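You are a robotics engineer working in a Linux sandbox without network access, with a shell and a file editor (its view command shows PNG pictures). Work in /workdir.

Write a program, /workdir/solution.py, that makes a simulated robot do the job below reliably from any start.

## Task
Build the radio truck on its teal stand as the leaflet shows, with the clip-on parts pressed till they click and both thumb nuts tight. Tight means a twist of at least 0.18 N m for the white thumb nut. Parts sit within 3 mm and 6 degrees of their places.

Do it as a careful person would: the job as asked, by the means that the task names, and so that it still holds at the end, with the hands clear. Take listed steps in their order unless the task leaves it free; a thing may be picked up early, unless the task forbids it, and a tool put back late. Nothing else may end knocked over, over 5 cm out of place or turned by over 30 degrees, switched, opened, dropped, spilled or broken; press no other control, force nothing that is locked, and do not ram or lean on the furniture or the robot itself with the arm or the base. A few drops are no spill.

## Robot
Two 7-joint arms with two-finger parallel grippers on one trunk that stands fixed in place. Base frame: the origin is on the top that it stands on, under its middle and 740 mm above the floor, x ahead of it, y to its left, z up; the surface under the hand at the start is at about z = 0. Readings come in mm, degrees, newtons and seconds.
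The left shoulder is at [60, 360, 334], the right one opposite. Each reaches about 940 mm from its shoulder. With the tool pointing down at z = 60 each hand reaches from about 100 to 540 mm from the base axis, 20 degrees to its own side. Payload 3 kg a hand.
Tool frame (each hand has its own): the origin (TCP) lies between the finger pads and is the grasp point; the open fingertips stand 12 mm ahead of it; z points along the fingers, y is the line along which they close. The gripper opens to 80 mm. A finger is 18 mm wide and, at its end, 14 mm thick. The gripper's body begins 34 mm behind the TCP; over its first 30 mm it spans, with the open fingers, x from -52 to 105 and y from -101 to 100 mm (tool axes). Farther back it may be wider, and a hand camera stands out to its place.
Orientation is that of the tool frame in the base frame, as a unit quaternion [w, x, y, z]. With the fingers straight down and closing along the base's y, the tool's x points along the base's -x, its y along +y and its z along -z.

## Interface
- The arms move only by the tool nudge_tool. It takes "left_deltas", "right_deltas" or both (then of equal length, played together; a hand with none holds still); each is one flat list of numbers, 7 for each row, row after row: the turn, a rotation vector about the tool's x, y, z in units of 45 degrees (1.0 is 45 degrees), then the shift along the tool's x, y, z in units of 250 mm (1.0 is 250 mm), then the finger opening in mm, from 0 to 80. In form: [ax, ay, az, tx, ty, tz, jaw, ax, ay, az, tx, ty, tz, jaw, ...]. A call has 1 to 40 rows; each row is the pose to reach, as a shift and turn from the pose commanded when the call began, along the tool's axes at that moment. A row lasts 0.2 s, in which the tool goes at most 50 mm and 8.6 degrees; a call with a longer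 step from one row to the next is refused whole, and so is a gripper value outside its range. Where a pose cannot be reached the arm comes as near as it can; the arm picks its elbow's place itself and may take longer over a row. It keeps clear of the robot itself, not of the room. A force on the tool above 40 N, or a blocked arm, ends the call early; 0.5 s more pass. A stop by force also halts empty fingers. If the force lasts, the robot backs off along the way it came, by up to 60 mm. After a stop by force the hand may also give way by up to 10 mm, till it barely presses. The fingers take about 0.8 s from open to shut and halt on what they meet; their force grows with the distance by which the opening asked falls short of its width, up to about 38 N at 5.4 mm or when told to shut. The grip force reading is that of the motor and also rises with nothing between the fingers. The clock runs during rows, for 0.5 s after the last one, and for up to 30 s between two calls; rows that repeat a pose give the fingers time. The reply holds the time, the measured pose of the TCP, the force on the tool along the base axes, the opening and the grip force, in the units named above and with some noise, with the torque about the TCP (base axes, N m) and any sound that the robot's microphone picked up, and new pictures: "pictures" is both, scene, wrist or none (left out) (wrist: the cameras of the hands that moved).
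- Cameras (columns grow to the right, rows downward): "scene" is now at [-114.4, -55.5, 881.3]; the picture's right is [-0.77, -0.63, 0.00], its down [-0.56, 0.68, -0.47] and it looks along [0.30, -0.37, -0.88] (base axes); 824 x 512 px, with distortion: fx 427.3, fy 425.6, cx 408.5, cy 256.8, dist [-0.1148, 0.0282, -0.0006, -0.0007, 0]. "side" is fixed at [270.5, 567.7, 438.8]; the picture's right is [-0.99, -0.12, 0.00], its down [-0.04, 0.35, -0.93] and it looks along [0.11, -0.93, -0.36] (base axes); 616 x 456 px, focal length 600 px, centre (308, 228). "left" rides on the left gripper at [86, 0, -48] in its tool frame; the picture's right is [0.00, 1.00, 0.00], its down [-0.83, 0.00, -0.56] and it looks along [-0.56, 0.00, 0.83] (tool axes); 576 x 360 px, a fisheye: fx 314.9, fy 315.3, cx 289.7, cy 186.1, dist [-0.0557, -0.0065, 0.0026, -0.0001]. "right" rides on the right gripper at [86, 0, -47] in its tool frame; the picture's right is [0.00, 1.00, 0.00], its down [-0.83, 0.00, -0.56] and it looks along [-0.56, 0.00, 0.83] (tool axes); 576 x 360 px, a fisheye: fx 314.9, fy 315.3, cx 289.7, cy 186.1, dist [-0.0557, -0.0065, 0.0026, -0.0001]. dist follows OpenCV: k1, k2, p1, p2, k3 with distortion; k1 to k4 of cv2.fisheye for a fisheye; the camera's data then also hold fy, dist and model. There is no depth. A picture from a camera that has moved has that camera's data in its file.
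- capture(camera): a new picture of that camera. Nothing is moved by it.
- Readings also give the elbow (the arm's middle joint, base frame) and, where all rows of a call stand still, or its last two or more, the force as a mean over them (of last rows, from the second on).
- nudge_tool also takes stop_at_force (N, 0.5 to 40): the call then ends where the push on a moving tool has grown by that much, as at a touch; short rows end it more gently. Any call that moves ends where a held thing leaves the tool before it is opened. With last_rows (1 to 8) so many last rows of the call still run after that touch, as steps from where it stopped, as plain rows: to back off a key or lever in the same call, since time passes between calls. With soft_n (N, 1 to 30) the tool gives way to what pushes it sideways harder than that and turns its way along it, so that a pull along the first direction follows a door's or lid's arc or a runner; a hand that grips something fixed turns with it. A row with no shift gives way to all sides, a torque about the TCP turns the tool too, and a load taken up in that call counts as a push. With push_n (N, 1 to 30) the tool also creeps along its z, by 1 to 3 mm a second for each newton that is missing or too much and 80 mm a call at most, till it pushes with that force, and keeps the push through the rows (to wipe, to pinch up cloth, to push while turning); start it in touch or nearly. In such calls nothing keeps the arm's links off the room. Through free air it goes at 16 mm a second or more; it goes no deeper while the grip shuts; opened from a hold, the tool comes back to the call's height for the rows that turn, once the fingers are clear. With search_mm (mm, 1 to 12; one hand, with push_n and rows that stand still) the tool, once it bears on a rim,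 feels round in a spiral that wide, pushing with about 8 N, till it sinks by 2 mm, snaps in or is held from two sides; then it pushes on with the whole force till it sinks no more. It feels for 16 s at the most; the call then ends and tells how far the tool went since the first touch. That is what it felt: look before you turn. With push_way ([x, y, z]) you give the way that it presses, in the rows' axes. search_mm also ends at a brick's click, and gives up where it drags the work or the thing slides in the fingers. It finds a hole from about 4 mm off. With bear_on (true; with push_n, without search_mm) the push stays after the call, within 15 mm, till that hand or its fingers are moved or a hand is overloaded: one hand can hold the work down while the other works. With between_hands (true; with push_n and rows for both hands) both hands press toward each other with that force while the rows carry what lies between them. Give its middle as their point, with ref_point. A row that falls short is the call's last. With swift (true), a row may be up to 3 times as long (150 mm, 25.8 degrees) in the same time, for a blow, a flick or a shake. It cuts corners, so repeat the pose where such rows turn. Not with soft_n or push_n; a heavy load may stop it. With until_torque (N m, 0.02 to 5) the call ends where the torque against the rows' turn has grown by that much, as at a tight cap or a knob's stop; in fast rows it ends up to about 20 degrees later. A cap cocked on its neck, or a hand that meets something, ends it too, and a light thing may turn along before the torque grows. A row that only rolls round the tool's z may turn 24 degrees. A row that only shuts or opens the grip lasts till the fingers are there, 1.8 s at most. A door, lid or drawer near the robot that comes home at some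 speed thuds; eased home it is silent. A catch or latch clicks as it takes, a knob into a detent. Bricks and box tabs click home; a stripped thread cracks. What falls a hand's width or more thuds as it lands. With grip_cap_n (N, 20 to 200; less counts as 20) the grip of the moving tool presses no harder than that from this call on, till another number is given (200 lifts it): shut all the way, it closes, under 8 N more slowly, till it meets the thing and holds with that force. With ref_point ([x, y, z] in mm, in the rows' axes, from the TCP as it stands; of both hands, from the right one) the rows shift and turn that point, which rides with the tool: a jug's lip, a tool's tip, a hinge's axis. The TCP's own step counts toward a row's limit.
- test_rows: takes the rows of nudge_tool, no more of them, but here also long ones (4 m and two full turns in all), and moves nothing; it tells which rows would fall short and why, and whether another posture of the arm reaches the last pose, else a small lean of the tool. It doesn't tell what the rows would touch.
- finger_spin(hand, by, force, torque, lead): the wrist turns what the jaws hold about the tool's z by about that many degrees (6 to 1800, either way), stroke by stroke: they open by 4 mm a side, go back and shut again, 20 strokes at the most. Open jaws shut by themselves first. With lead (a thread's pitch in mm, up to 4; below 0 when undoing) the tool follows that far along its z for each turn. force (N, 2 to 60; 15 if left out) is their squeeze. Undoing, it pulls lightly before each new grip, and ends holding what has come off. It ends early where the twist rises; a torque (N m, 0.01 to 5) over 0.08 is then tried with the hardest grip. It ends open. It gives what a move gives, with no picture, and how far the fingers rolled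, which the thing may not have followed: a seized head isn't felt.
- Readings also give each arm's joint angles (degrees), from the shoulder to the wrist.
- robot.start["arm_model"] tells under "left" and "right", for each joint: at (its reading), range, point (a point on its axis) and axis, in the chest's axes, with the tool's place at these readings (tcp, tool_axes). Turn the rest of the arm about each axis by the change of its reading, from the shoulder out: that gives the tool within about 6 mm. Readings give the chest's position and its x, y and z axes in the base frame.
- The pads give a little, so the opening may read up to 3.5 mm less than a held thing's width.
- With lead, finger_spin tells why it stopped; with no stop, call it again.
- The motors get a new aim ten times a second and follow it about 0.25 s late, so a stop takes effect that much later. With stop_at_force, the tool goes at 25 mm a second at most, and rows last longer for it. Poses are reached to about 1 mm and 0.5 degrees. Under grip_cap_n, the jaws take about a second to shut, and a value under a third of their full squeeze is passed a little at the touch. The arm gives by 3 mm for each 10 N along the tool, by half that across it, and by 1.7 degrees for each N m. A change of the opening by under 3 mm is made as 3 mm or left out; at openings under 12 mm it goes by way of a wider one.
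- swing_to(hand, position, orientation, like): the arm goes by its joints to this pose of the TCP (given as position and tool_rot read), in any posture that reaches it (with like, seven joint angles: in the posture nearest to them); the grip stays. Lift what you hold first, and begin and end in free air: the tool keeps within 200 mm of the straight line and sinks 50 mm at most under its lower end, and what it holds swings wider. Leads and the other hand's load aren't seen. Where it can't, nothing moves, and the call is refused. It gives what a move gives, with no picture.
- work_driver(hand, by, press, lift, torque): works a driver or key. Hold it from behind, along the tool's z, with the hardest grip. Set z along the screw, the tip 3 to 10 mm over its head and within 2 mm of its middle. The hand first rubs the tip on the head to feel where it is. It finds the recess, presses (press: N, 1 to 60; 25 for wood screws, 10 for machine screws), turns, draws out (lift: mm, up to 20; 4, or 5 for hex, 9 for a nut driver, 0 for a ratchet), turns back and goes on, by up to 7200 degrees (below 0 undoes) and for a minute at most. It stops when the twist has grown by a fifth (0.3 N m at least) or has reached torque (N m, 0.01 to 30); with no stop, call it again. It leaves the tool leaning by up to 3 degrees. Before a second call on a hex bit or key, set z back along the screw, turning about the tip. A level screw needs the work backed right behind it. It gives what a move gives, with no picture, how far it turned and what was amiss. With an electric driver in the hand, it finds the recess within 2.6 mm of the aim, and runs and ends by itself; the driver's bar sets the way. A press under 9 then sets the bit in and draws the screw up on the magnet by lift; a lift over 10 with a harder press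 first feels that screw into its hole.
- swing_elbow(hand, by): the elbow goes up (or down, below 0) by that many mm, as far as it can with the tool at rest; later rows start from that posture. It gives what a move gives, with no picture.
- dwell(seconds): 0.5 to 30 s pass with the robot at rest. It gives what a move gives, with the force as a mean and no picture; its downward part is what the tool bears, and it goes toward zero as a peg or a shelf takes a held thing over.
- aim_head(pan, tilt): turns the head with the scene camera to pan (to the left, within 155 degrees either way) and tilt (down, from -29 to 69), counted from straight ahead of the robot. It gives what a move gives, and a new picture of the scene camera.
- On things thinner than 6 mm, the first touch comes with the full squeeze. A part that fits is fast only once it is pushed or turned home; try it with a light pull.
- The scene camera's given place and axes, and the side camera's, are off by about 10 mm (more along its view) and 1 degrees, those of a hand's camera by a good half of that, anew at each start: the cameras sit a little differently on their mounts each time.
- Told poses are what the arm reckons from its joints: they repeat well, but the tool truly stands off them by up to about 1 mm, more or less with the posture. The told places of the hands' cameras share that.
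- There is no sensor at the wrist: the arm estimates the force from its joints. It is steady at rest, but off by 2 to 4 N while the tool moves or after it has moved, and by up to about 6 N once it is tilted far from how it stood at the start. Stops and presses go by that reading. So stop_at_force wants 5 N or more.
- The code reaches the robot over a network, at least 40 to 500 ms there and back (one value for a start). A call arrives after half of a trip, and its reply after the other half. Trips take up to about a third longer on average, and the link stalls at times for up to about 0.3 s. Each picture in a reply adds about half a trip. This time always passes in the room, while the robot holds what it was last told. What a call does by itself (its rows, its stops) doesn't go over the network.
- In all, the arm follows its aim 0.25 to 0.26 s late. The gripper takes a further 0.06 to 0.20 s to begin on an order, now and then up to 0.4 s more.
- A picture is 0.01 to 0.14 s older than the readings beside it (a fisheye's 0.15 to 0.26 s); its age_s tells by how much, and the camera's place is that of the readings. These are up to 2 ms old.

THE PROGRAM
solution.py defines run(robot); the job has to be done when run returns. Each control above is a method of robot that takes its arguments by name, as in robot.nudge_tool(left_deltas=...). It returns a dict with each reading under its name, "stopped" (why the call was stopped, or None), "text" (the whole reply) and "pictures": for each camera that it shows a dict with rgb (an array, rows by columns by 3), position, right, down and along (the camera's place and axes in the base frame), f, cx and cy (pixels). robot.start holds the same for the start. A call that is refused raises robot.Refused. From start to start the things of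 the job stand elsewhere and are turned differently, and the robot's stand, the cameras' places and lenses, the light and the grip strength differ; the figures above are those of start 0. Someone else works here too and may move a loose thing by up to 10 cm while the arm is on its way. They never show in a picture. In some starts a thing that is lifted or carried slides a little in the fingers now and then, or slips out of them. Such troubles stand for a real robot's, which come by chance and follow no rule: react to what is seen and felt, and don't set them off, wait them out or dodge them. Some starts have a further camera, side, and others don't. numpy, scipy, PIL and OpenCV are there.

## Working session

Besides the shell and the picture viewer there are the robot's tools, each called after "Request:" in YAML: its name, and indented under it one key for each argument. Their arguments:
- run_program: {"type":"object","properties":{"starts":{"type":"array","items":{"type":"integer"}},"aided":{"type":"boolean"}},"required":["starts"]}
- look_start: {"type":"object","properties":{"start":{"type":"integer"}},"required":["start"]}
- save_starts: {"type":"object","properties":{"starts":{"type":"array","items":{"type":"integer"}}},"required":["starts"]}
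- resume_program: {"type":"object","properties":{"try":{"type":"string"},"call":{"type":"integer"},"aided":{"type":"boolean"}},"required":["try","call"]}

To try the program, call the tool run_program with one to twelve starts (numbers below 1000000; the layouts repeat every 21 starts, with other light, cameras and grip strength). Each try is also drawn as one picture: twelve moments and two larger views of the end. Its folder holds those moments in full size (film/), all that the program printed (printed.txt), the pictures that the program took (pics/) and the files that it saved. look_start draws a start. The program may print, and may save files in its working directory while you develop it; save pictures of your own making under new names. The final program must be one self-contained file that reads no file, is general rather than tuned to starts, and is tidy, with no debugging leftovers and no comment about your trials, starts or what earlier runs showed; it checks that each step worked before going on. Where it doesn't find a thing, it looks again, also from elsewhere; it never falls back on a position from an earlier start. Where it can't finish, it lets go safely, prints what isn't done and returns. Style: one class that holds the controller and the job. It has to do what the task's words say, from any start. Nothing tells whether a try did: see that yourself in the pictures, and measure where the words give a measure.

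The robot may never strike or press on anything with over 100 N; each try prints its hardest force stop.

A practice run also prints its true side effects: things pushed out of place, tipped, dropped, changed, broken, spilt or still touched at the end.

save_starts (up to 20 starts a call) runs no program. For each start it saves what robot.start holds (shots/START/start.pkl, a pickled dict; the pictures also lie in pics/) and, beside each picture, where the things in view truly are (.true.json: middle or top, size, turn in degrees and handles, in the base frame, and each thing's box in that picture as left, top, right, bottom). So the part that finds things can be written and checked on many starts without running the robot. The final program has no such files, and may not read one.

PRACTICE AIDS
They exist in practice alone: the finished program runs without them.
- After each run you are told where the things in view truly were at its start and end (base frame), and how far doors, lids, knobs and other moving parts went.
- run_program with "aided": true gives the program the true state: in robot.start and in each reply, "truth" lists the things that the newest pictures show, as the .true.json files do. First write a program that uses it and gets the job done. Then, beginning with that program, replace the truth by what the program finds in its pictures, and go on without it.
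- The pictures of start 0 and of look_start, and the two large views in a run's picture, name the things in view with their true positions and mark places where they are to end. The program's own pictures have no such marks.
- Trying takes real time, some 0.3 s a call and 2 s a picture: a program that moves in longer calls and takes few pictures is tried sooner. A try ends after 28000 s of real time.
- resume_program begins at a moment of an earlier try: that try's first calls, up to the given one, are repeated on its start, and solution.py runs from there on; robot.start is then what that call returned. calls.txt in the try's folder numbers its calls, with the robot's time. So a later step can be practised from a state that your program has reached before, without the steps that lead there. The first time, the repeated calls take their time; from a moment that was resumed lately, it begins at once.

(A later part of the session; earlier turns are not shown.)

```bash
cd /workdir; cat src/50_robot.py
```

```text
# ---------------------------------------------------------------- the controller and the job

PARK = np.array([0.0, -15, 0, 60, 0, 90, 0])
FLOOR = 90
EFFORT = np.array([1, 1, 0.8, 0.7, 0.4, 0.4, 0.25])


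class TruckBuilder:
    def __init__(self, robot):
        self.robot, self.state, self.sounds = robot, dict(robot.start), []
        self.dice = np.random.default_rng(0)
        self.kit = make_kit()
        self.mounts, self.screens = make_hull(mount_solids()), make_hull(mount_solids(66))
        self.holds = {kind: make_holds(self.kit[kind], pinches) for kind, pinches in PINCHES.items()}
        self.parts, self.stand, self.failures, self.phantoms = [], None, [], []
        self.first_views, self.first_places = [], []
        self.set_room(-500, [(480, -1500, 1500)], 2000)
        self.arms = [self.make_arm(name) for name in ("left", "right")]

    def make_arm(self, name):
        chain = make_chain(self.robot.start, name)
        arm = Record(name=name, chain=chain, balls=arm_balls(chain), jaw=80.0, correction=np.eye(4), load=None,
                     top=0, slant=np.zeros(2))
        arm.aim = self.tool(arm)
        arm.camera = inv(arm.aim) @ make_view(self.robot.start["pictures"][name], np.eye(4)).told
        return arm

    # ------------------------------------------------------------ single calls

    def call(self, control, **arguments):
        """Works a control. Raises InterruptedError if a held part has left the fingers."""
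        try:
            reply = getattr(self.robot, control)(**arguments)
        except self.robot.Refused:
            reply = {"stopped": "refused", "text": ""}
        self.state.update(reply)
        self.sounds += [line for line in reply["text"].splitlines() if line.startswith("heard")]
        for arm in self.arms:
            if arm.load and "left the tool" in (reply["stopped"] or ""):
                self.state.update(self.robot.nudge_tool(pictures="none", **{arm.name + "_deltas": [0] * 14}))
            if arm.load and self.state[arm.name + "_gripper_width"] < 2:
                part, arm.load, arm.aim = arm.load, None, self.tool(arm)
                part.frame, part.state = arm.aim @ inv(part.grip), "lost"
                raise InterruptedError(f"The {part.kind} slipped out of the fingers.")
        return reply

    def clicks(self):
        return sum("snap" in sound or "click" in sound for sound in self.sounds)

    def tool(self, arm):
        frame = shift(*self.state[arm.name + "_position"])
        frame[:3, :3] = Rotation.from_quat(np.roll(self.state[arm.name + "_tool_rot"], -1)).as_matrix()
        return frame

    def joints(self, arm):
        return np.array(self.state[arm.name + "_joint angles"], float)

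    def other(self, arm):
        return self.arms[arm is self.arms[0]]

    def play(self, ways, pictures="none", **options):
        """Plays a list of tool frames for each (arm, frames) pair, all in one call."""
        for arm, frames in ways:
            steps = [untwist(inv(arm.aim) @ frame) for frame in frames]
            options[arm.name + "_deltas"] = [float(v) for step in steps for v in (*step[3:] / 45, *step[:3] / 250, arm.jaw)]
        reply = self.call("nudge_tool", pictures=pictures, **options)
        for arm, frames in ways:
            arm.aim = self.tool(arm) if reply["stopped"] else frames[-1]
        return reply

    def glide(self, arm, goal, pace=40, rest=0, **options):
        """Moves the tool straight to the goal through free air, by at most pace a row. Tells whether it got there."""
        for _ in range(4):
            distance, angle = apart(arm.aim, goal)
            count = int(max(distance / pace, angle / 7.5)) + 1
            frames = list(between(arm.aim, goal, np.arange(1, count + 1) / count)) + [goal] * rest
            if self.play([(arm, frames[:40])], **options)["stopped"] or count <= 40:
                break
        return self.arrived(arm, goal)

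    def arrived(self, arm, goal):
        distance, angle = apart(self.tool(arm), goal)
        if distance < 3 and angle < 2:
            return True
        arm.aim = self.tool(arm)
        return False

    def set_jaw(self, arm, opening):
        arm.jaw = float(np.clip(opening, 0, 80))
        self.play([(arm, [arm.aim] * 2)])
        return self.state[arm.name + "_gripper_width"]

    def look(self, arm):
        picture = self.play([(arm, [arm.aim] * 2)], pictures="wrist")["pictures"][arm.name]
        view = make_view(picture, arm.correction)
        view.tool, view.opening = self.tool(arm), self.state[arm.name + "_gripper_width"]
        view.blockers = [(self.screens, np.eye(4))]
        for each in self.arms:
            solids = hand_solids(self.state[each.name + "_gripper_width"])
            hand = make_hull(solids[:5] if each is arm else solids)
            hand.planes[:, 3] -= 1.5
            view.blockers.append((hand, self.tool(each)))
        return view

    # ------------------------------------------------------------ travel

    def things(self, *without):
        """The (shape, frame) pairs of the stand and of the parts that lie about or are fitted."""
        return [(part.shape, part.frame) for part in self.parts + [self.stand]
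                if part and part.state in ("loose", "fitted") and not any(part is each for each in without)]

    def truck(self):
        """The (shape, frame) pairs of the fitted parts."""
        return [(part.shape, part.frame) for part in self.parts if part.state == "fitted"]

    def gauge(self, arm, load=None, low=False, neighbour=None):
        """A function that gives, for postures, the arm's room to the surroundings and to the robot itself.

        load is a (shape, frame in the tool) pair. With low, the hand may come near the table and the parts."""
        balls, other = arm.balls, self.other(arm)
        if load:
            centres, radii = cover(apply(arm.chain.tool @ load[1], load[0].skin))
            balls = Record(link=np.r_[balls.link, np.full(len(radii), 7)], centre=np.vstack([balls.centre, centres]),
                           radius=np.r_[balls.radius, radii])
        fixed = ball_centres(other.chain, other.balls, self.joints(other) if neighbour is None else neighbour)[0]
        outer, inner, far = balls.link >= 2, balls.link <= 2, balls.link >= 5
        high = outer & ((balls.link < 6) | (balls.radius > 45)) if low else outer
        tree = cKDTree(np.vstack([apply(frame, shape.skin[::5]) for shape, frame in self.things()] + [[0, 0, -1000]]))

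        def measure(joints):
            centres = ball_centres(arm.chain, balls, joints)
            flat, size = centres.reshape(-1, 3), centres.shape[:2]
            room = np.minimum(depths(self.easel, flat).min(1), flat[:, 1] - self.wall).reshape(size) - balls.radius
            parts = tree.query(centres[:, high], distance_upper_bound=90)[0]
            ground = np.minimum(parts - 8, centres[:, high, 2] - (20 if low else FLOOR)) - balls.radius[high]
            body = np.minimum((cdist(flat, fixed) - other.balls.radius - 10).min(1).reshape(size),
                              depths(self.mounts, flat).min(1).reshape(size) + np.where(high, 0, 30))
            own = norm(centres[:, far, None] - centres[:, None, inner], axis=3) - balls.radius[inner]
            return (np.minimum(room[:, high].min(1), ground.min(1)),
                    np.minimum((body - balls.radius)[:, outer].min(1), (own.min(2) - balls.radius[far]).min(1)))

        return measure

    def route(self, arm, goal, measure):
        """Postures that lead from the present one to the goal along clear straight lines, or None."""
        start, limits = self.joints(arm), arm.chain.limits
        ends = np.array([start, goal])
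        slack, wanted = np.minimum(*measure(ends)) - 3, 18 if arm.load else 10

        def clear(one, other):
            shares = np.linspace(0, 1, int(abs((other - one) * EFFORT).max() / 2) + 3)[:, None]
            line = one + shares * (other - one)
            away = abs((line[:, None] - ends) * EFFORT).max(2)
            return (np.minimum(*measure(line)) > np.minimum((slack + 0.6 * away).min(1), wanted)).all()

        if clear(start, goal):
            return [goal]
        shares = self.dice.dirichlet([0.5, 0.5, 0.25], 240)
        spread = self.dice.normal(size=(240, 7)) * self.dice.uniform(2, 22, (240, 1)) / np.sqrt(EFFORT)
        nodes = np.clip(shares @ [start, goal, PARK] + spread, limits[:, 0] + 8, limits[:, 1] - 8)
        nodes = np.vstack([ends, nodes[np.minimum(*measure(nodes)) > wanted + 10]])
        costs, checked = cdist(nodes * EFFORT, nodes * EFFORT) + 8, set()
        costs[0, 1] = 0
        for _ in range(400):
            before = dijkstra(costs, indices=0, return_predecessors=True)[1]
            if before[1] < 0:
                break
            path = [1]
            while path[0]:
                path.insert(0, before[path[0]])
            for leg in zip(path, path[1:]):
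                if leg not in checked and not clear(*nodes[list(leg)]):
                    costs[leg] = 0
                    break
                checked.add(leg)
            else:
                return list(nodes[path[1:]])
        return None

    def hop(self, arm, posture, roomy):
        """Goes to a near posture: by the joints where there is room, else by rows along the same way."""
        start, goal = self.joints(arm), tool_of(arm.chain, posture)[0]
        orientation = np.roll(Rotation.from_matrix(goal[:3, :3]).as_quat(), 1).tolist()
        if roomy and self.call("swing_to", hand=arm.name, position=goal[:3, 3].tolist(), orientation=orientation,
                               like=posture.tolist())["stopped"] != "refused":
            arm.aim = goal
            return self.arrived(arm, goal)
        frames = tool_of(arm.chain, start + np.linspace(0, 1, 300)[:, None] * (posture - start))
        frames[0] = arm.aim
        sizes = np.cumsum([max(np.divide(apart(*pair), (30, 6))) for pair in zip(frames, frames[1:])])
        chosen = list(frames[1:][np.diff(sizes.astype(int), prepend=0) > 0]) + [goal]
        for first in range(0, len(chosen), 20):
            if self.play([(arm, chosen[first:first + 20])])["stopped"]:
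                break
        return self.arrived(arm, goal)

    def retreat(self, arm):
        """Lifts the hand back to the height from which it came down."""
        for most, pace in ((13, 6), (400, 40)):
            climb = min(most, arm.top - arm.aim[2, 3])
            if climb > 2:
                self.glide(arm, shift(*climb * arm.slant, climb) @ arm.aim, pace)

    def travel(self, arm, posture):
        """Takes the arm, with what it holds, to the posture clear of everything. Tells whether it got there."""
        self.retreat(arm)
        arm.top, arm.slant = 0, np.zeros(2)
        measure = self.gauge(arm, arm.load and (arm.load.shape, inv(arm.load.grip)))
        for _ in range(3):
            way = self.route(arm, posture, measure)
            if way is None:
                return False
            stops = []
            for one, other in zip([self.joints(arm)] + way, way):
                count = int(abs((other - one) * EFFORT).max() / 48) + 1
                stops += [one + (other - one) * (index + 1) / count for index in range(count)]
            for stop in stops:
                line = np.linspace(self.joints(arm), stop, 8)
                if not self.hop(arm, stop, measure(line)[1].min() > 35) or abs(self.joints(arm) - stop).max() > 25:
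                    break
            else:
                return True
        return apart(self.tool(arm), tool_of(arm.chain, posture)[0])[0] < 3

    def hover(self, arm, way):
        """Brings the arm, with the other one out of its way, to where a planned way down begins."""
        self.park(self.other(arm))
        return self.hover_beside(arm, way)

    def hover_beside(self, arm, way):
        if not self.travel(arm, way.hover):
            return self.shun(arm, way)
        arm.top, arm.slant = arm.aim[2, 3], way.slant
        return True

    def shun(self, arm, way):
        """Notes that a way down has failed, so that later plans prefer another."""
        self.failures.append((arm, way.goal))
        return False

    def park(self, arm):
        return abs(self.joints(arm) - PARK).max() < 5 or self.travel(arm, PARK)

    def postures(self, arm, goals, measure, styles=STYLES):
        """For each goal and style a posture, and what it costs (inf if it does not reach the goal freely)."""
        goals = np.reshape(goals, (-1, 4, 4))
        seeds = seed_postures(arm.chain, goals, styles)
        joints, miss = solve(arm.chain, np.repeat(goals, len(styles), 0), seeds, seeds, margin=5)
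        room, robot = measure(joints)
        edge = np.minimum(joints - arm.chain.limits[:, 0], arm.chain.limits[:, 1] - joints).min(1)
        costs = (abs(joints[:, 2]) / 100 + (joints[:, 4] / 220) ** 2 + np.maximum(0, 1 - edge / 15) + np.maximum(0, 1 - room / 30)
                 + 1.5 * np.maximum(0, 1 - robot / 60))
        costs = np.where((miss < 0.5) & (room > 8) & (robot > 12), costs, np.inf)
        return joints.reshape(len(goals), -1, 7), costs.reshape(len(goals), -1)

    def best_postures(self, arm, goals, styles):
        joints, costs = self.postures(arm, goals, self.gauge(arm), styles)
        return joints[np.arange(len(joints)), costs.argmin(1)], costs.min(1)

    # ------------------------------------------------------------ looking round

    def viewpoint(self, arm, target, distance, yaw, tilt):
        """The tool frame at which the hand's camera looks at the target."""
        frame = turn("z", yaw) @ DOWN @ turn("y", tilt)
        return shift(*(target - apply(frame @ arm.camera, [0, 0, distance]))) @ frame

    def find_stand(self):
        """Places the stand roughly by the head's camera, and the wall and the leaflet by the stand."""
        picture = self.state["pictures"]["scene"]
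        for pan in (0, -40, 40, -20, None):
            blob = teal_blob(picture["rgb"])
            if len(blob) > 400:
                way, eye = head_ray(picture, blob.mean(0)), np.array(picture["position"])
                place = eye + way * (15 - eye[2]) / way[2]
                self.set_stand(shift(*place[:2]) @ turn("z", -90))
                return True
            if pan is not None:
                for arm in self.arms:
                    self.park(arm)
                self.call("aim_head", pan=pan, tilt=60)
                picture = self.state["pictures"]["scene"]
        return False

    def set_stand(self, frame):
        self.stand = Record(kind="stand", shape=self.kit["stand"], frame=frame, state="fitted")
        self.set_room(min(frame[1, 3] - 490, -505), [(frame[0, 3] + 170, -1500, 1500)], frame[1, 3] + 365)

    def set_room(self, wall, feet, border):
        """Sets the y of the wall, the feet of the leaflets and the y from which on the table belongs to other work."""
        backdrop = backdrop_solids(feet, (self.stand.frame[0, 3] if self.stand else 275) + 425)
        self.wall, self.border, self.easel = wall, border, make_hull(backdrop)
        self.fixtures = make_hull(mount_solids() + backdrop + [box(-900, 1500, wall - 900, wall, 0, 390, ""),
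                                                               box(150, 1500, border, border + 900, 0, 30, "")])

    def circle(self, arm, target, distance, count):
        """Postures from which the hand's camera sees the target from different sides; the other arm makes way."""
        self.park(self.other(arm))
        goals = np.array([self.viewpoint(arm, target, distance, yaw, tilt) @ shift(y=self.dice.choice(BOTH) * distance / 4)
                          for yaw in range(0, 360, 30) for tilt in (-5, 12, 30)])
        joints, costs = self.best_postures(arm, goals, STYLES[:3])
        chosen = []
        while len(chosen) < count and np.isfinite(costs).any():
            novelty = [min([apart(goal, goals[i])[1] for i in chosen] + [120]) for goal in goals]
            chosen.append(np.argmin(costs - np.array(novelty) / 25))
            costs[chosen[-1]] = np.inf
        return sorted(joints[chosen], key=lambda posture: posture[6])

    def by_reach(self, point):
        """The arms, the one that gets to the point more easily first."""
        return sorted(self.arms, key=lambda arm: strain(norm(point[:2] - arm.chain.points[0, :2])))

    def look_closely(self, part):
        """Pictures of the part from near by and from several sides."""
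        target, views = apply(part.frame, part.shape.middle), []
        for distance in (max(175, 235 - target[2]), 270):
            for arm in self.by_reach(target):
                for posture in self.circle(arm, target, distance, 4) if len(views) < 3 else ():
                    arm.jaw = 80.0
                    if self.travel(arm, posture):
                        views.append(self.look(arm))
        return views

    def calibrate(self, arm):
        """Finds how the hand's camera sits, and where the stand is, from pictures of the stand taken from all round."""
        views, shape = [], self.stand.shape
        for distance in (235, 275, 315):
            for posture in self.circle(arm, self.stand.frame[:3, 3] + [0, 0, 15], distance, 6):
                self.set_jaw(arm, (80, 50, 20)[len(views) % 3])
                if self.travel(arm, posture):
                    views += [view for view in [self.look(arm)] if len(teal_blob(view.rgb)) > 1500]
            if len(views) >= 4:
                arm.correction, frame = find_mount(views, shape)
                self.note("mount", arm.name, untwist(arm.correction), frame[:3, 3], support(views, shape, frame))
                if support(views, shape, frame)[0] > 0.3:
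                    self.set_stand(frame)
                    return views
        return []

    def survey(self, arm, cells, wanted, distance):
        """Takes the pictures that best give each cell of the table its wanted number of views, and counts them off."""
        low, high = cells.min(0), cells.max(0)
        targets = [np.r_[self.dice.uniform(low[:2], high[:2]), 0] for _ in range(70)]
        goals = np.array([self.viewpoint(arm, target, distance, yaw + self.dice.uniform(-30, 30), self.dice.uniform(8, 36))
                          for target in targets for yaw in (0, 90, 180, 270)])
        self.park(self.other(arm))
        joints, costs = self.best_postures(arm, goals, STYLES[:1])
        goals, joints = goals[costs < 1.2], joints[costs < 1.2]
        view, shares = make_view(self.robot.start["pictures"][arm.name], np.eye(4)), []
        for goal in goals:
            view.frame = goal @ arm.camera
            eye, pixels = view.frame[:3, 3], project(view, cells)
            shown = in_picture(view, pixels, 25) & (pixels[:, 1] < 290) & ~hidden(self.screens, np.eye(4), cells, eye)
            shares.append(shown * np.clip(4.2 - 3 * norm(cells - eye, axis=1) / distance, 0, 1))
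        shares, chosen, views = np.reshape(shares, (len(goals), len(cells))), [], []
        while len(goals) and len(chosen) < 14:
            gains = np.minimum(shares, np.maximum(wanted, 0)).sum(1)
            if gains.max() < max(1, 0.012 * len(cells)):
                break
            chosen.append(gains.argmax())
            wanted -= shares[chosen[-1]]
            shares[norm((goals @ arm.camera - goals[chosen[-1]] @ arm.camera)[:, :3, 3], axis=1) < 0.22 * distance] = 0
        while chosen:
            index = min(chosen, key=lambda i: norm((joints[i] - self.joints(arm)) * EFFORT))
            chosen.remove(index)
            if self.travel(arm, joints[index]):
                views.append(self.look(arm))
        return views

    def table_cells(self, low, high):
        cells = np.mgrid[low[0]:high[0]:30, low[1]:high[1]:30, 5:6].reshape(3, -1).T.astype(float)
        free = (depths(self.screens, cells).min(1) > 15) & (depths(self.easel, cells).min(1) > -90)
        return cells[free & (cells[:, 0] > -20) & (cells[:, 1] > self.wall - 70)]

    def look_round(self):
        """Calibrates both hands' cameras and takes pictures of the whole work area."""
        views = []
        for arm in self.arms:
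            views += self.calibrate(arm)
            x, y = self.stand.frame[:2, 3]
            if arm is self.arms[0]:
                cells = self.table_cells((-10, y - 560), (x + 300, y + 430))
                wanted = np.full(len(cells), 2.6)
                near = norm(cells[:, :2] - arm.chain.points[0, :2], axis=1) < 820
                share = wanted * near
                views += self.survey(arm, cells, share, 340)
                wanted = share + wanted * ~near
            else:
                views += self.survey(arm, cells, wanted, 340)
        return views
```

```bash
cd /workdir; cat src/55_find.py src/60_plan.py
```

```text
    # ------------------------------------------------------------ keeping track of the parts

    def open_table(self, chart, border):
        points = np.dstack([chart.grid, np.full(chart.seen.shape, 5)])
        free = depths(self.easel, points.reshape(-1, 3)).min(1).reshape(chart.seen.shape) > 0
        return free & (points[..., 1] > self.wall - 10) & (points[..., 1] < border)

    def doubt(self, kind, frame, earlier):
        """How much speaks against a find: it reaches into the leaflet, has been looked for there in vain, or the earlier
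        pictures show it there already although no such part lay there."""
        shape = self.kit[kind]
        middle = apply(frame, shape.middle)
        if (depths(self.easel, apply(frame, shape.skin[::3])).min(1) < -4).mean() > 0.15:
            return 1
        if any(each == kind and norm(apply(place, shape.middle) - middle) < 4
               and min(apart(place, turned)[1] for turned in frame @ shape.symmetries) < 15 for each, place in self.phantoms):
            return 0.5
        if any(each is shape and norm(apply(place, shape.middle) - middle) < 25 for each, place in self.first_places):
            return 0
        return max(0, support(best_views(earlier, middle, 4), shape, frame, self.first_places)[0] - 0.12) * 2

    def assign(self, chart, views, border, tumbled, earlier=()):
        """Gives the lost parts the places at which the chart shows them."""
        kinds, allowed = [part.kind for part in self.parts if part.state == "lost"], self.open_table(chart, border)
        for kind, frame, merit in find_parts(chart, views, self.kit, kinds, self.things(), allowed, tumbled,
                                             lambda kind, frame: self.doubt(kind, frame, earlier)):
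            part = next(part for part in self.parts if part.kind == kind and part.state == "lost")
            if tumbled or merit < 0.8:
                self.note("found", kind, merit, apply(frame, part.shape.middle), frame[2, :3])
            part.frame, part.state = frame, "loose"
            part.views = best_views(views, apply(frame, part.shape.middle), 5)

    def take_stock(self):
        """Finds the wall, the leaflets and the parts."""
        views = self.look_round()
        x, y = self.stand.frame[:2, 3]
        chart = make_map(views, (-30, y - 620), (x + 340, y + 470))
        self.set_room(find_wall(chart, y - 450) or self.wall, find_easels(chart, x + 150) or [(x + 170, -1500, 1500)], self.border)
        for step, (kind, carrier, place) in enumerate(STEPS):
            carrier = next(part for part in self.parts + [self.stand] if part.kind == carrier)
            self.parts.append(Record(kind=kind, shape=self.kit[kind], carrier=carrier, seat=shift(*place), step=step,
                                     state="lost", home=False, frame=None, tries=0))
        self.assign(chart, views, self.border - 15, False)
        self.first_views, self.first_places = views, self.things()

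    def seek(self, part):
        """Looks for a lost part round where it was last seen, then all over the table. Tells whether it was found."""
        if part.frame is not None and part.carrier.state == "fitted" and apart(part.frame, self.seat_frame(part))[0] < 90:
            self.inspect(part, [])
        x, y = self.stand.frame[:2, 3]
        whole = np.array([-30, self.wall - 60]), np.array([x + 340, self.border + 220])
        areas = [(*whole, 340), (*whole, 260)]
        if part.frame is not None:
            middle = apply(part.frame, part.shape.middle)[:2]
            areas.insert(0, (middle - 125 - part.shape.radius, middle + 125 + part.shape.radius, 250))
        for low, high, distance in areas:
            if part.state != "lost":
                break
            cells, views = self.table_cells(low, high), []
            wanted = np.full(len(cells), 3.5)
            for arm in self.by_reach((low + high) / 2):
                if np.maximum(wanted, 0).sum() > 0.3 * len(cells):
                    views += self.survey(arm, cells, wanted, distance)
            self.review(views)
            self.assign(make_map(views, low, high, self.truck()), views, self.border + 220, True,
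                        self.first_views if distance != 260 and part.frame is not None else ())
            self.note("seek", part.kind, len(views), [each.kind for each in self.parts if each.state == "lost"])
        return part.state != "lost"

    def review(self, views):
        """Counts those loose parts as lost that the pictures should show and do not."""
        for part in self.parts:
            near = part.state == "loose" and best_views(views, apply(part.frame, part.shape.middle), 4)
            if near and support(near, part.shape, part.frame, self.things(part))[1] > 60:
                merit = merit_of(near, part.shape, settle(near, part.shape, part.frame, self.things(part)), self.things(part))
                if merit < 0.5:
                    self.note("review", part.kind, merit)
                if merit < 0.28:
                    part.state = "lost"

    def check_place(self, part, views):
        """Refits a loose part to new pictures. Tells whether it still lies about where it was thought to; else it is lost."""
        others = self.things(part)
        if support(views, part.shape, part.frame, others)[1] < 15:
            return True
        frame = pin_down(views, part.shape, part.frame, others, 6, 0.04)
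        merit = merit_of(views, part.shape, frame, others)
        if merit_of(part.views, part.shape, frame, others) > merit_of(part.views, part.shape, part.frame, others) - 0.25:
            views = part.views[-6:] + views
            frame = pin_down(views, part.shape, frame, others, 1.5, 0.02)
        self.note("place", part.kind, merit, untwist(inv(part.frame) @ frame), len(views))
        if merit < 0.4:
            part.state = "lost"
            self.phantoms.append((part.kind, part.frame))
            return False
        part.frame, part.views = min(frame @ part.shape.symmetries, key=lambda each: apart(each, part.frame)[1]), views
        return True

    def check_grip(self, arm, knocked=False):
        """Takes a picture, and follows the held part if it has slid in the fingers, by its weight or by a knock."""
        part, view = arm.load, self.look(arm)
        slide = track(view, part.marks, 30 if knocked else 5, self.truck())
        if not np.allclose(slide, np.eye(4)):
            self.note("SLID", untwist(slide)[[0, 2, 4]])
        part.grip = part.grip @ inv(slide)
        part.marks = imprint(view, part.shape, view.tool @ inv(part.grip), self.truck())
        view.blockers.append((part.shape, view.tool @ inv(part.grip)))
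        return view

    def locate(self, part, views):
        """The part's seat as the pictures show it, by its carrier and all that is clipped to that."""
        carrier = part.carrier
        group = [carrier] + [each for each in self.parts if each.home and each.carrier is carrier and each.kind in CLIPPED]
        members = [(each.shape, each.seat if each is not carrier else np.eye(4)) for each in group]
        frame = fit(views, members, carrier.frame, (1.5, 1.5, 0.7, 0.3, 0.3, 0.7), others=self.things(*group))
        self.note("carrier", untwist(inv(carrier.frame) @ frame), support(views, carrier.shape, frame, self.things(carrier)))
        return frame @ part.seat

    def tipped(self, part, seat, view):
        """Whether the picture shows the truck tipped over the stand's edge toward the held part's seat."""
        correction, scores = seat @ inv(self.seat_frame(part)), []
        view.blockers.append((part.shape, view.tool @ inv(part.grip)))
        angles = np.array([angle for angle in np.arange(-7.5, 8, 0.5) if angle * part.seat[0, 3] >= 0])
        for angle in angles:
            edge = self.stand.frame @ shift(42 * np.sign(angle), 0, 33)
            truck = [(shape, correction @ edge @ turn("y", angle) @ inv(edge) @ frame) for shape, frame in self.truck()]
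            scores.append(sum(np.prod(support([view], *member, truck[:index] + truck[index + 1:], 0.4))
                              for index, member in enumerate(truck)))
        self.note("tipped", np.round(scores[::2]).astype(int).tolist())
        return np.max(scores, where=abs(angles) > 1.7, initial=0) > 1.2 * np.max(scores, where=abs(angles) < 1.2, initial=0) + 10

    def inspect(self, part, views):
        """Makes sure that a part is on its seat, from more sides if these pictures leave doubt.

        If it is not, it counts as loose where it is seen, or as lost."""
        others, slack = self.things(part), 8 if part.kind == "nut" else 5.5 if part.kind in CLIPPED else 4
        for closely in (False, True):
            views = self.look_closely(part) if closely else views
            if not views:
                continue
            seat = self.locate(part, views)
            frame, merit = find_near(views, part.shape, seat, others)
            out = depths(part.shape, apply(inv(seat) @ frame, part.shape.corners)).min(1).max()
            self.note("inspect", part.kind, out, merit, untwist(inv(seat) @ frame))
            if out < slack and merit > (0.3 if closely else 0.4):
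                part.frame, part.state = self.seat_frame(part), "fitted"
                part.home = part.home or part.kind not in CLIPPED + ("nut",)
                return
            part.frame, part.state, part.views = frame, "loose" if merit > 0.45 else "lost", views
        part.home = False

    # ------------------------------------------------------------ planning a move

    def approach(self, arm, frames, costs, load=None, neighbour=PARK, slant=np.zeros(2)):
        """The best way down to one of the tool frames: its index, cost, lowest posture and hovering posture; or None."""
        low, high = self.gauge(arm, None, True, neighbour), self.gauge(arm, load, False, neighbour)
        distances = norm((frames[:, :3, 3] - 207 * frames[:, :3, 2])[:, :2] - arm.chain.points[0, :2], axis=1)
        for failed, frame in self.failures:
            alike = (norm(frames[:, :3, 3] - frame[:3, 3], axis=1) < 25) & ((frames * frame)[:, :3, :3].sum((1, 2)) > 2.8)
            costs = costs + 1.2 * alike * (failed is arm)
        chosen = np.flatnonzero(np.isfinite(costs) & (distances < 850))
        chosen = chosen[np.argsort(costs[chosen] + strain(distances[chosen]))[:24]]
        if len(chosen) == 0:
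            return None
        joints, extra = self.postures(arm, frames[chosen], low)
        extra += costs[chosen, None]
        for goal, style in np.argwhere(np.isfinite(extra))[np.argsort(extra[np.isfinite(extra)])[:8]]:
            way = [shift(*rise * slant, rise) @ frames[chosen[goal]] for rise in range(15, 250, 15)]
            line, miss = follow(arm.chain, joints[goal, style], way)
            fine, (room, robot) = np.cumprod((miss < 0.5) & (np.minimum(*low(line)) > 6)), high(line)
            hovers = np.flatnonzero(fine * (room > 12) * (robot > min(5, robot[0] - 2)) * (np.arange(len(line)) > 2))
            if len(hovers):
                hover = line[hovers[(np.minimum(robot, 25) - np.arange(len(line)))[hovers].argmax()]]
                return Record(index=chosen[goal], goal=frames[chosen[goal]], cost=extra[goal, style], slant=slant,
                              posture=joints[goal, style], hover=hover)
        return None

    def plan(self, part, starts, targets, things, lean=STEEPEST, arms=None):
        """The cheapest way for an arm to take the part from one of the starts to one of the targets, or None.

        starts and targets are each frames and their costs; at the target the tool leans by at most lean."""
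        holds, best = self.holds[part.kind], None
        bounds = holds.costs + least_costs(holds, *starts, STEEPEST) + least_costs(holds, *targets, lean)
        if np.isinf(bounds.min()):
            return None
        middles = [(frames @ np.r_[part.shape.middle, 1])[:, :2] for frames in (starts[0], targets[0])]
        spans = [np.vstack([each - part.shape.radius, each + part.shape.radius]) for each in middles]
        there = make_relief(things, self.fixtures, spans[1])
        slants, corners = np.array([(0, 0), (0, 0.8), (0, -0.8), (0.8, 0)]), apply(starts[0][0], part.shape.corners)[:, :2]
        rooms = [depths(self.fixtures, np.c_[corners + 50 * slant, np.full(len(corners), 90)]).min() for slant in slants]
        for slant in slants[(rooms >= rooms[0]) & ((rooms[0] < 60) | ~slants.any(1))]:
            around = make_relief(things, self.fixtures, spans[0], slant)
            for bearing in dict.fromkeys(holds.bearings[np.argsort(bounds)[:np.isfinite(bounds).sum()]]):
                group = np.flatnonzero((holds.bearings == bearing) & np.isfinite(bounds))
                if best and bounds[group].min() > best.cost - 0.4:
                    break
                taking, gaps = room_costs(around, starts[0][:, None] @ holds.frames[group], holds.widths[group], TAKING)
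                taking += np.reshape(starts[1], (-1, 1))
                possible = np.isfinite(taking.min(0))
                group, taking, gaps = group[possible], taking[:, possible], gaps[:, possible]
                leaving, slacks = room_costs(there, targets[0][:, None] @ holds.frames[group], holds.widths[group], LEAVING, lean)
                leaving += np.reshape(targets[1], (-1, 1))
                costs = holds.costs[group] + taking.min(0) + leaving.min(0)
                chosen = next((i for i in np.argsort(costs) if np.isfinite(costs[i]) and hold_fits(holds, group[i])), None)
                for arm in arms or self.arms if chosen is not None and not (best and costs[chosen] > best.cost - 0.2) else ():
                    index, hold = group[chosen], holds.frames[group[chosen]]
                    pick = self.approach(arm, starts[0] @ hold, taking[:, chosen], (part.shape, inv(hold)), slant=slant)
                    place = pick and self.approach(arm, targets[0] @ hold, leaving[:, chosen], (part.shape, inv(hold)))
                    if place and not (best and holds.costs[index] + pick.cost + place.cost > best.cost):
                        best = Record(arm=arm, cost=holds.costs[index] + pick.cost + place.cost, pick=pick, place=place,
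                                      start=starts[0][pick.index], target=targets[0][place.index], hold=hold,
                                      width=holds.widths[index], gap=gaps[pick.index, chosen], slack=slacks[place.index, chosen])
            if best:
                break
        return best

    def seat_frame(self, part):
        carrier = part.carrier
        return (carrier.frame if carrier.state == "fitted" else self.seat_frame(carrier)) @ part.seat

    def things_then(self, part):
        """What else will stand about when the part's turn comes."""
        waiting = [each for each in self.parts[:part.step] if each.state != "fitted"]
        return self.things(part, *waiting) + [(each.shape, self.seat_frame(each)) for each in waiting]

    def plan_fitting(self, part, starts=None):
        """The plan that takes the part straight to its seat when its turn comes, from where it lies or from one of the starts."""
        symmetries, seat = part.shape.symmetries, self.seat_frame(part)
        arms = [self.arms[int(seat[1, 3] < self.stand.frame[1, 3])]] if part.kind in OUTBOARD else self.arms
        lean = 2 if part.kind == "nut" else 66 if part.kind in CLIPPED else 26
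        return self.plan(part, starts or (part.frame @ symmetries, 0), (seat @ symmetries, 0), self.things_then(part), lean, arms)

    def spot_costs(self, part, spots, turns):
        """For each spot of the table and each of the part's frames about it, how hemmed in it would lie there, and its room."""
        things = self.things(part) + [(each.shape, self.seat_frame(each)) for each in self.parts if each.state != "fitted"]
        relief = make_relief(things, self.fixtures, spots)
        low, tall = (cv2.distanceTransform((relief.widened[0] < height).astype(np.uint8), cv2.DIST_L2, 3) for height in (2, 44))
        points = thinned_points(part.shape.skin, 8) @ turns[:, :3, :3].transpose(0, 2, 1) + turns[:, None, :3, 3]
        cells = (spots[:, None, None] + points[..., :2] - relief.low).astype(int)
        room = low[cells[..., 0], cells[..., 1]].min(2)
        costs = np.maximum(0, 1 - tall[tuple((spots - relief.low).astype(int).T)] / 125) + norm(spots - part.frame[:2, 3], axis=1) / 1500
        return costs[:, None] + 2 * np.maximum(0, 1 - room / (70 if points[..., 2].max() > 44 else 35)) ** 2, room

    def free_spots(self, part, pose, shunned=None):
        """Frames at which the part could rest in this pose on the best free spots of the table, and their costs."""
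        (x, y), turns = self.stand.frame[:2, 3], spins("z", 12) @ pose
        spots = np.mgrid[130:x + 170:15, max(self.wall + 80, y - 480):self.border - 30:15].reshape(2, -1).T
        costs, room = self.spot_costs(part, spots, turns)
        costs[room < 10] = np.inf
        if shunned:
            high = apply(pose, part.shape.corners)[:, 2].max() > 44
            costs[cdist(spots, apply(shunned.frame, shunned.shape.corners)[:, :2]).min(1) < (130 if high else 65)] = np.inf
        left, right = (strain(norm(spots - arm.chain.points[0, :2], axis=1)) for arm in self.arms)
        free, chosen = costs.min(1), []
        for strains in [left + right, left, left + right, right] * 3:
            if np.isfinite(free.min()):
                chosen.append((free + 2 * strains).argmin())
                free[norm(spots - spots[chosen[-1]], axis=1) < 60] = np.inf
        pairs = [(spot, yaw) for spot in chosen for yaw in range(12) if costs[spot, yaw] < costs[spot].min() + 1]
        return (np.reshape([shift(*spots[spot]) @ turns[yaw] for spot, yaw in pairs], (-1, 4, 4)),
                np.array([costs[pair] for pair in pairs]))

    def plan_setting(self, part, starts, frames, costs, things):
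        """The plan that sets the part down at one of the frames; one that is being turned over may be let go leaning."""
        turns = leans(part.shape, starts[0], frames[0])
        targets = np.concatenate([frames @ each for each in turns])
        targets[:, 2, 3] = -(targets[:, 2, :3] @ part.shape.corners.T).min(1)
        extra = [apart(each, np.eye(4))[1] / 15 for each in turns]
        plan = self.plan(part, starts, (targets, np.add.outer(extra, costs).ravel()), things)
        if plan:
            plan.rest = frames[plan.place.index % len(frames)]
        return plan

    def plan_shift(self, part, shunned=None):
        """A plan that puts the part on a free spot, turned if need be, from where its way is easier; or None.

        Its "after" is the cost of the move that would follow: to its seat, or else to a handier pose."""
        here, things = (part.frame @ part.shape.symmetries, 0), self.things(part)
        poses = [template.pose for template in part.shape.templates]
        now = max(range(len(poses)), key=lambda index: (here[0][:, 2, :3] @ poses[index][2, :3]).max())
        quarters = [index for index, pose in enumerate(poses) if abs(pose[2, 0]) > 0.95 and poses[now][2, 2] < -0.3]
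        spots = {index: self.free_spots(part, poses[index], shunned) for index in {now, 0, *quarters}}

        def onward(starts, goal):
            if goal is None:
                return self.plan_fitting(part, starts)
            return self.plan_setting(part, starts, spots[goal][0][::2], spots[goal][1][::2] + 2, self.things_then(part))

        routes = [(now, None)] * (part.kind in UNSTEADY) + [(0, None), (now, None)]
        routes += [(index, goal) for index in [now] * (now != 0) + quarters for goal in (None, 0)] + [(now, index) for index in quarters]
        for index, goal in dict.fromkeys(routes):
            frames, costs = spots[index]
            for _ in range(4 if len(spots[goal or 0][0]) else 0):
                after = len(frames) and index == now and onward((frames, costs), goal)
                chosen = [after.pick.index] if after else np.arange(len(frames) * (index != now))
                plan = len(chosen) and self.plan_setting(part, here, frames[chosen], costs[chosen], things)
                if not (plan or after):
                    break
                after = after or onward((plan.rest[None], 0), goal)
                if plan and after:
                    plan.after = after.cost - costs[chosen[0]] * (index == now)
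                    return plan
                rest = norm(frames[:, :2, 3] - (plan.rest if plan else frames[chosen[0]])[:2, 3], axis=1) > 40
                frames, costs = frames[rest], costs[rest]
        plan = shunned and len(spots[now][0]) and self.plan_setting(part, here, *spots[now], things)
        if plan:
            plan.after = 20
        return plan or None

    def blocker(self, part):
        """A loose part that leaves the hand too little room at this one, or None."""
        tree, gaps = cKDTree(apply(part.frame, part.shape.skin)[:, :2]), []
        others = [each for each in self.parts if each.state == "loose" and each is not part]
        for each in others:
            points = apply(each.frame, each.shape.skin)
            gaps.append((tree.query(points[:, :2])[0] / np.where(points[:, 2] > 42, 130, 45)).min())
        near, found = [others[index] for index in np.argsort(gaps) if gaps[index] < 1], None
        for each in near:
            each.state = "ignored"
            if self.plan_fitting(part) or self.plan_shift(part):
                found = each
                break
        for each in near:
            each.state = "loose"
        return found

    def fingerholds(self, part):
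        """Ways to rest the shut fingertips, or else one open finger, on top of a part; those near its middle come first."""
        skin, centre = apply(part.frame, part.shape.skin), apply(part.frame, part.shape.centre)
        tops = skin[np.argsort(-skin[:, 2])]
        tops = tops[np.unique(((tops - centre)[:, :2] * 3 / part.shape.radius).round(), axis=0, return_index=True)[1]]
        tops, relief = tops[np.argsort(norm((tops - centre)[:, :2], axis=1))], make_relief(self.things(), self.fixtures, tops[:, :2])
        for first, last, aside in ((0, 2, 0), (0, 2, 47), (0, 2, -47), (2, 16, 0), (2, 16, 47), (2, 16, -47)):
            frames = touch_frames(tops[min(first, len(tops) - 1):last], 0, 72, range(-60, 61, 3)) @ shift(y=aside)
            costs = room_costs(relief, shift(z=3) @ frames, 80 * bool(aside), TOUCHING)[0]
            order = np.argsort(costs * self.dice.uniform(0.3, 1, len(costs)))[:min(240, np.isfinite(costs).sum())]
            for batch, arm in [(order[index:index + 24], arm) for index in range(0, len(order), 24) for arm in self.by_reach(centre)]:
                plan = self.approach(arm, frames[batch], costs[batch])
                if plan:
                    plan.arm, plan.opening = arm, 80 * bool(aside)
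                    yield plan

    def plan_drag(self, part):
        """How a hand, resting on a part, can draw it along the table to where it has more room; or None."""
        skin, centre = apply(part.frame, part.shape.skin), apply(part.frame, part.shape.centre) * [1, 1, 0]
        steps = spins("z", 24)[:, None, :3, 0] * np.arange(0, 97, 6)[:, None]
        frames, swept = np.array([[shift(*step) for step in line] for line in steps]), steps[:, :, None] + thinned_points(skin, 5)
        tree = cKDTree(np.vstack([apply(frame, shape.skin) for shape, frame in self.things(part)]))
        gaps = np.minimum(tree.query(swept)[0], depths(self.fixtures, swept.reshape(-1, 3)).min(1).reshape(swept.shape[:3])).min(2)
        spots = (centre + steps)[..., :2].reshape(-1, 2)
        costs = self.spot_costs(part, spots, (shift(*-centre) @ part.frame)[None])[0].reshape(gaps.shape)
        relief = make_relief(self.things(part), self.fixtures, spots)
        for plan in self.fingerholds(part):
            free = np.isfinite(room_costs(relief, frames @ plan.goal, plan.opening, TOUCHING)[0]) & (gaps > min(gaps[0, 0] - 1, 5))
            measure = self.gauge(plan.arm, None, True, PARK)
            for line, fine in zip(frames, free):
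                joints, miss = follow(plan.arm.chain, plan.posture, line @ plan.goal)
                fine &= (miss < 0.5) & (np.minimum(*measure(joints)) > 6)
            free[:, 0] = True
            gains = (costs[0, 0] - costs) * np.cumprod(free, 1)
            if gains.max() > 0.25:
                plan.step = frames.reshape(-1, 4, 4)[gains.argmax()]
                return plan
        return None

    def truck_distance(self, part):
        """How far the part lies from the outline of the finished truck."""
        points = abs(apply(inv(self.stand.frame) @ part.frame, part.shape.skin)[:, :2]) - [128, 54]
        return norm(np.maximum(points, 0), axis=1).min()
```

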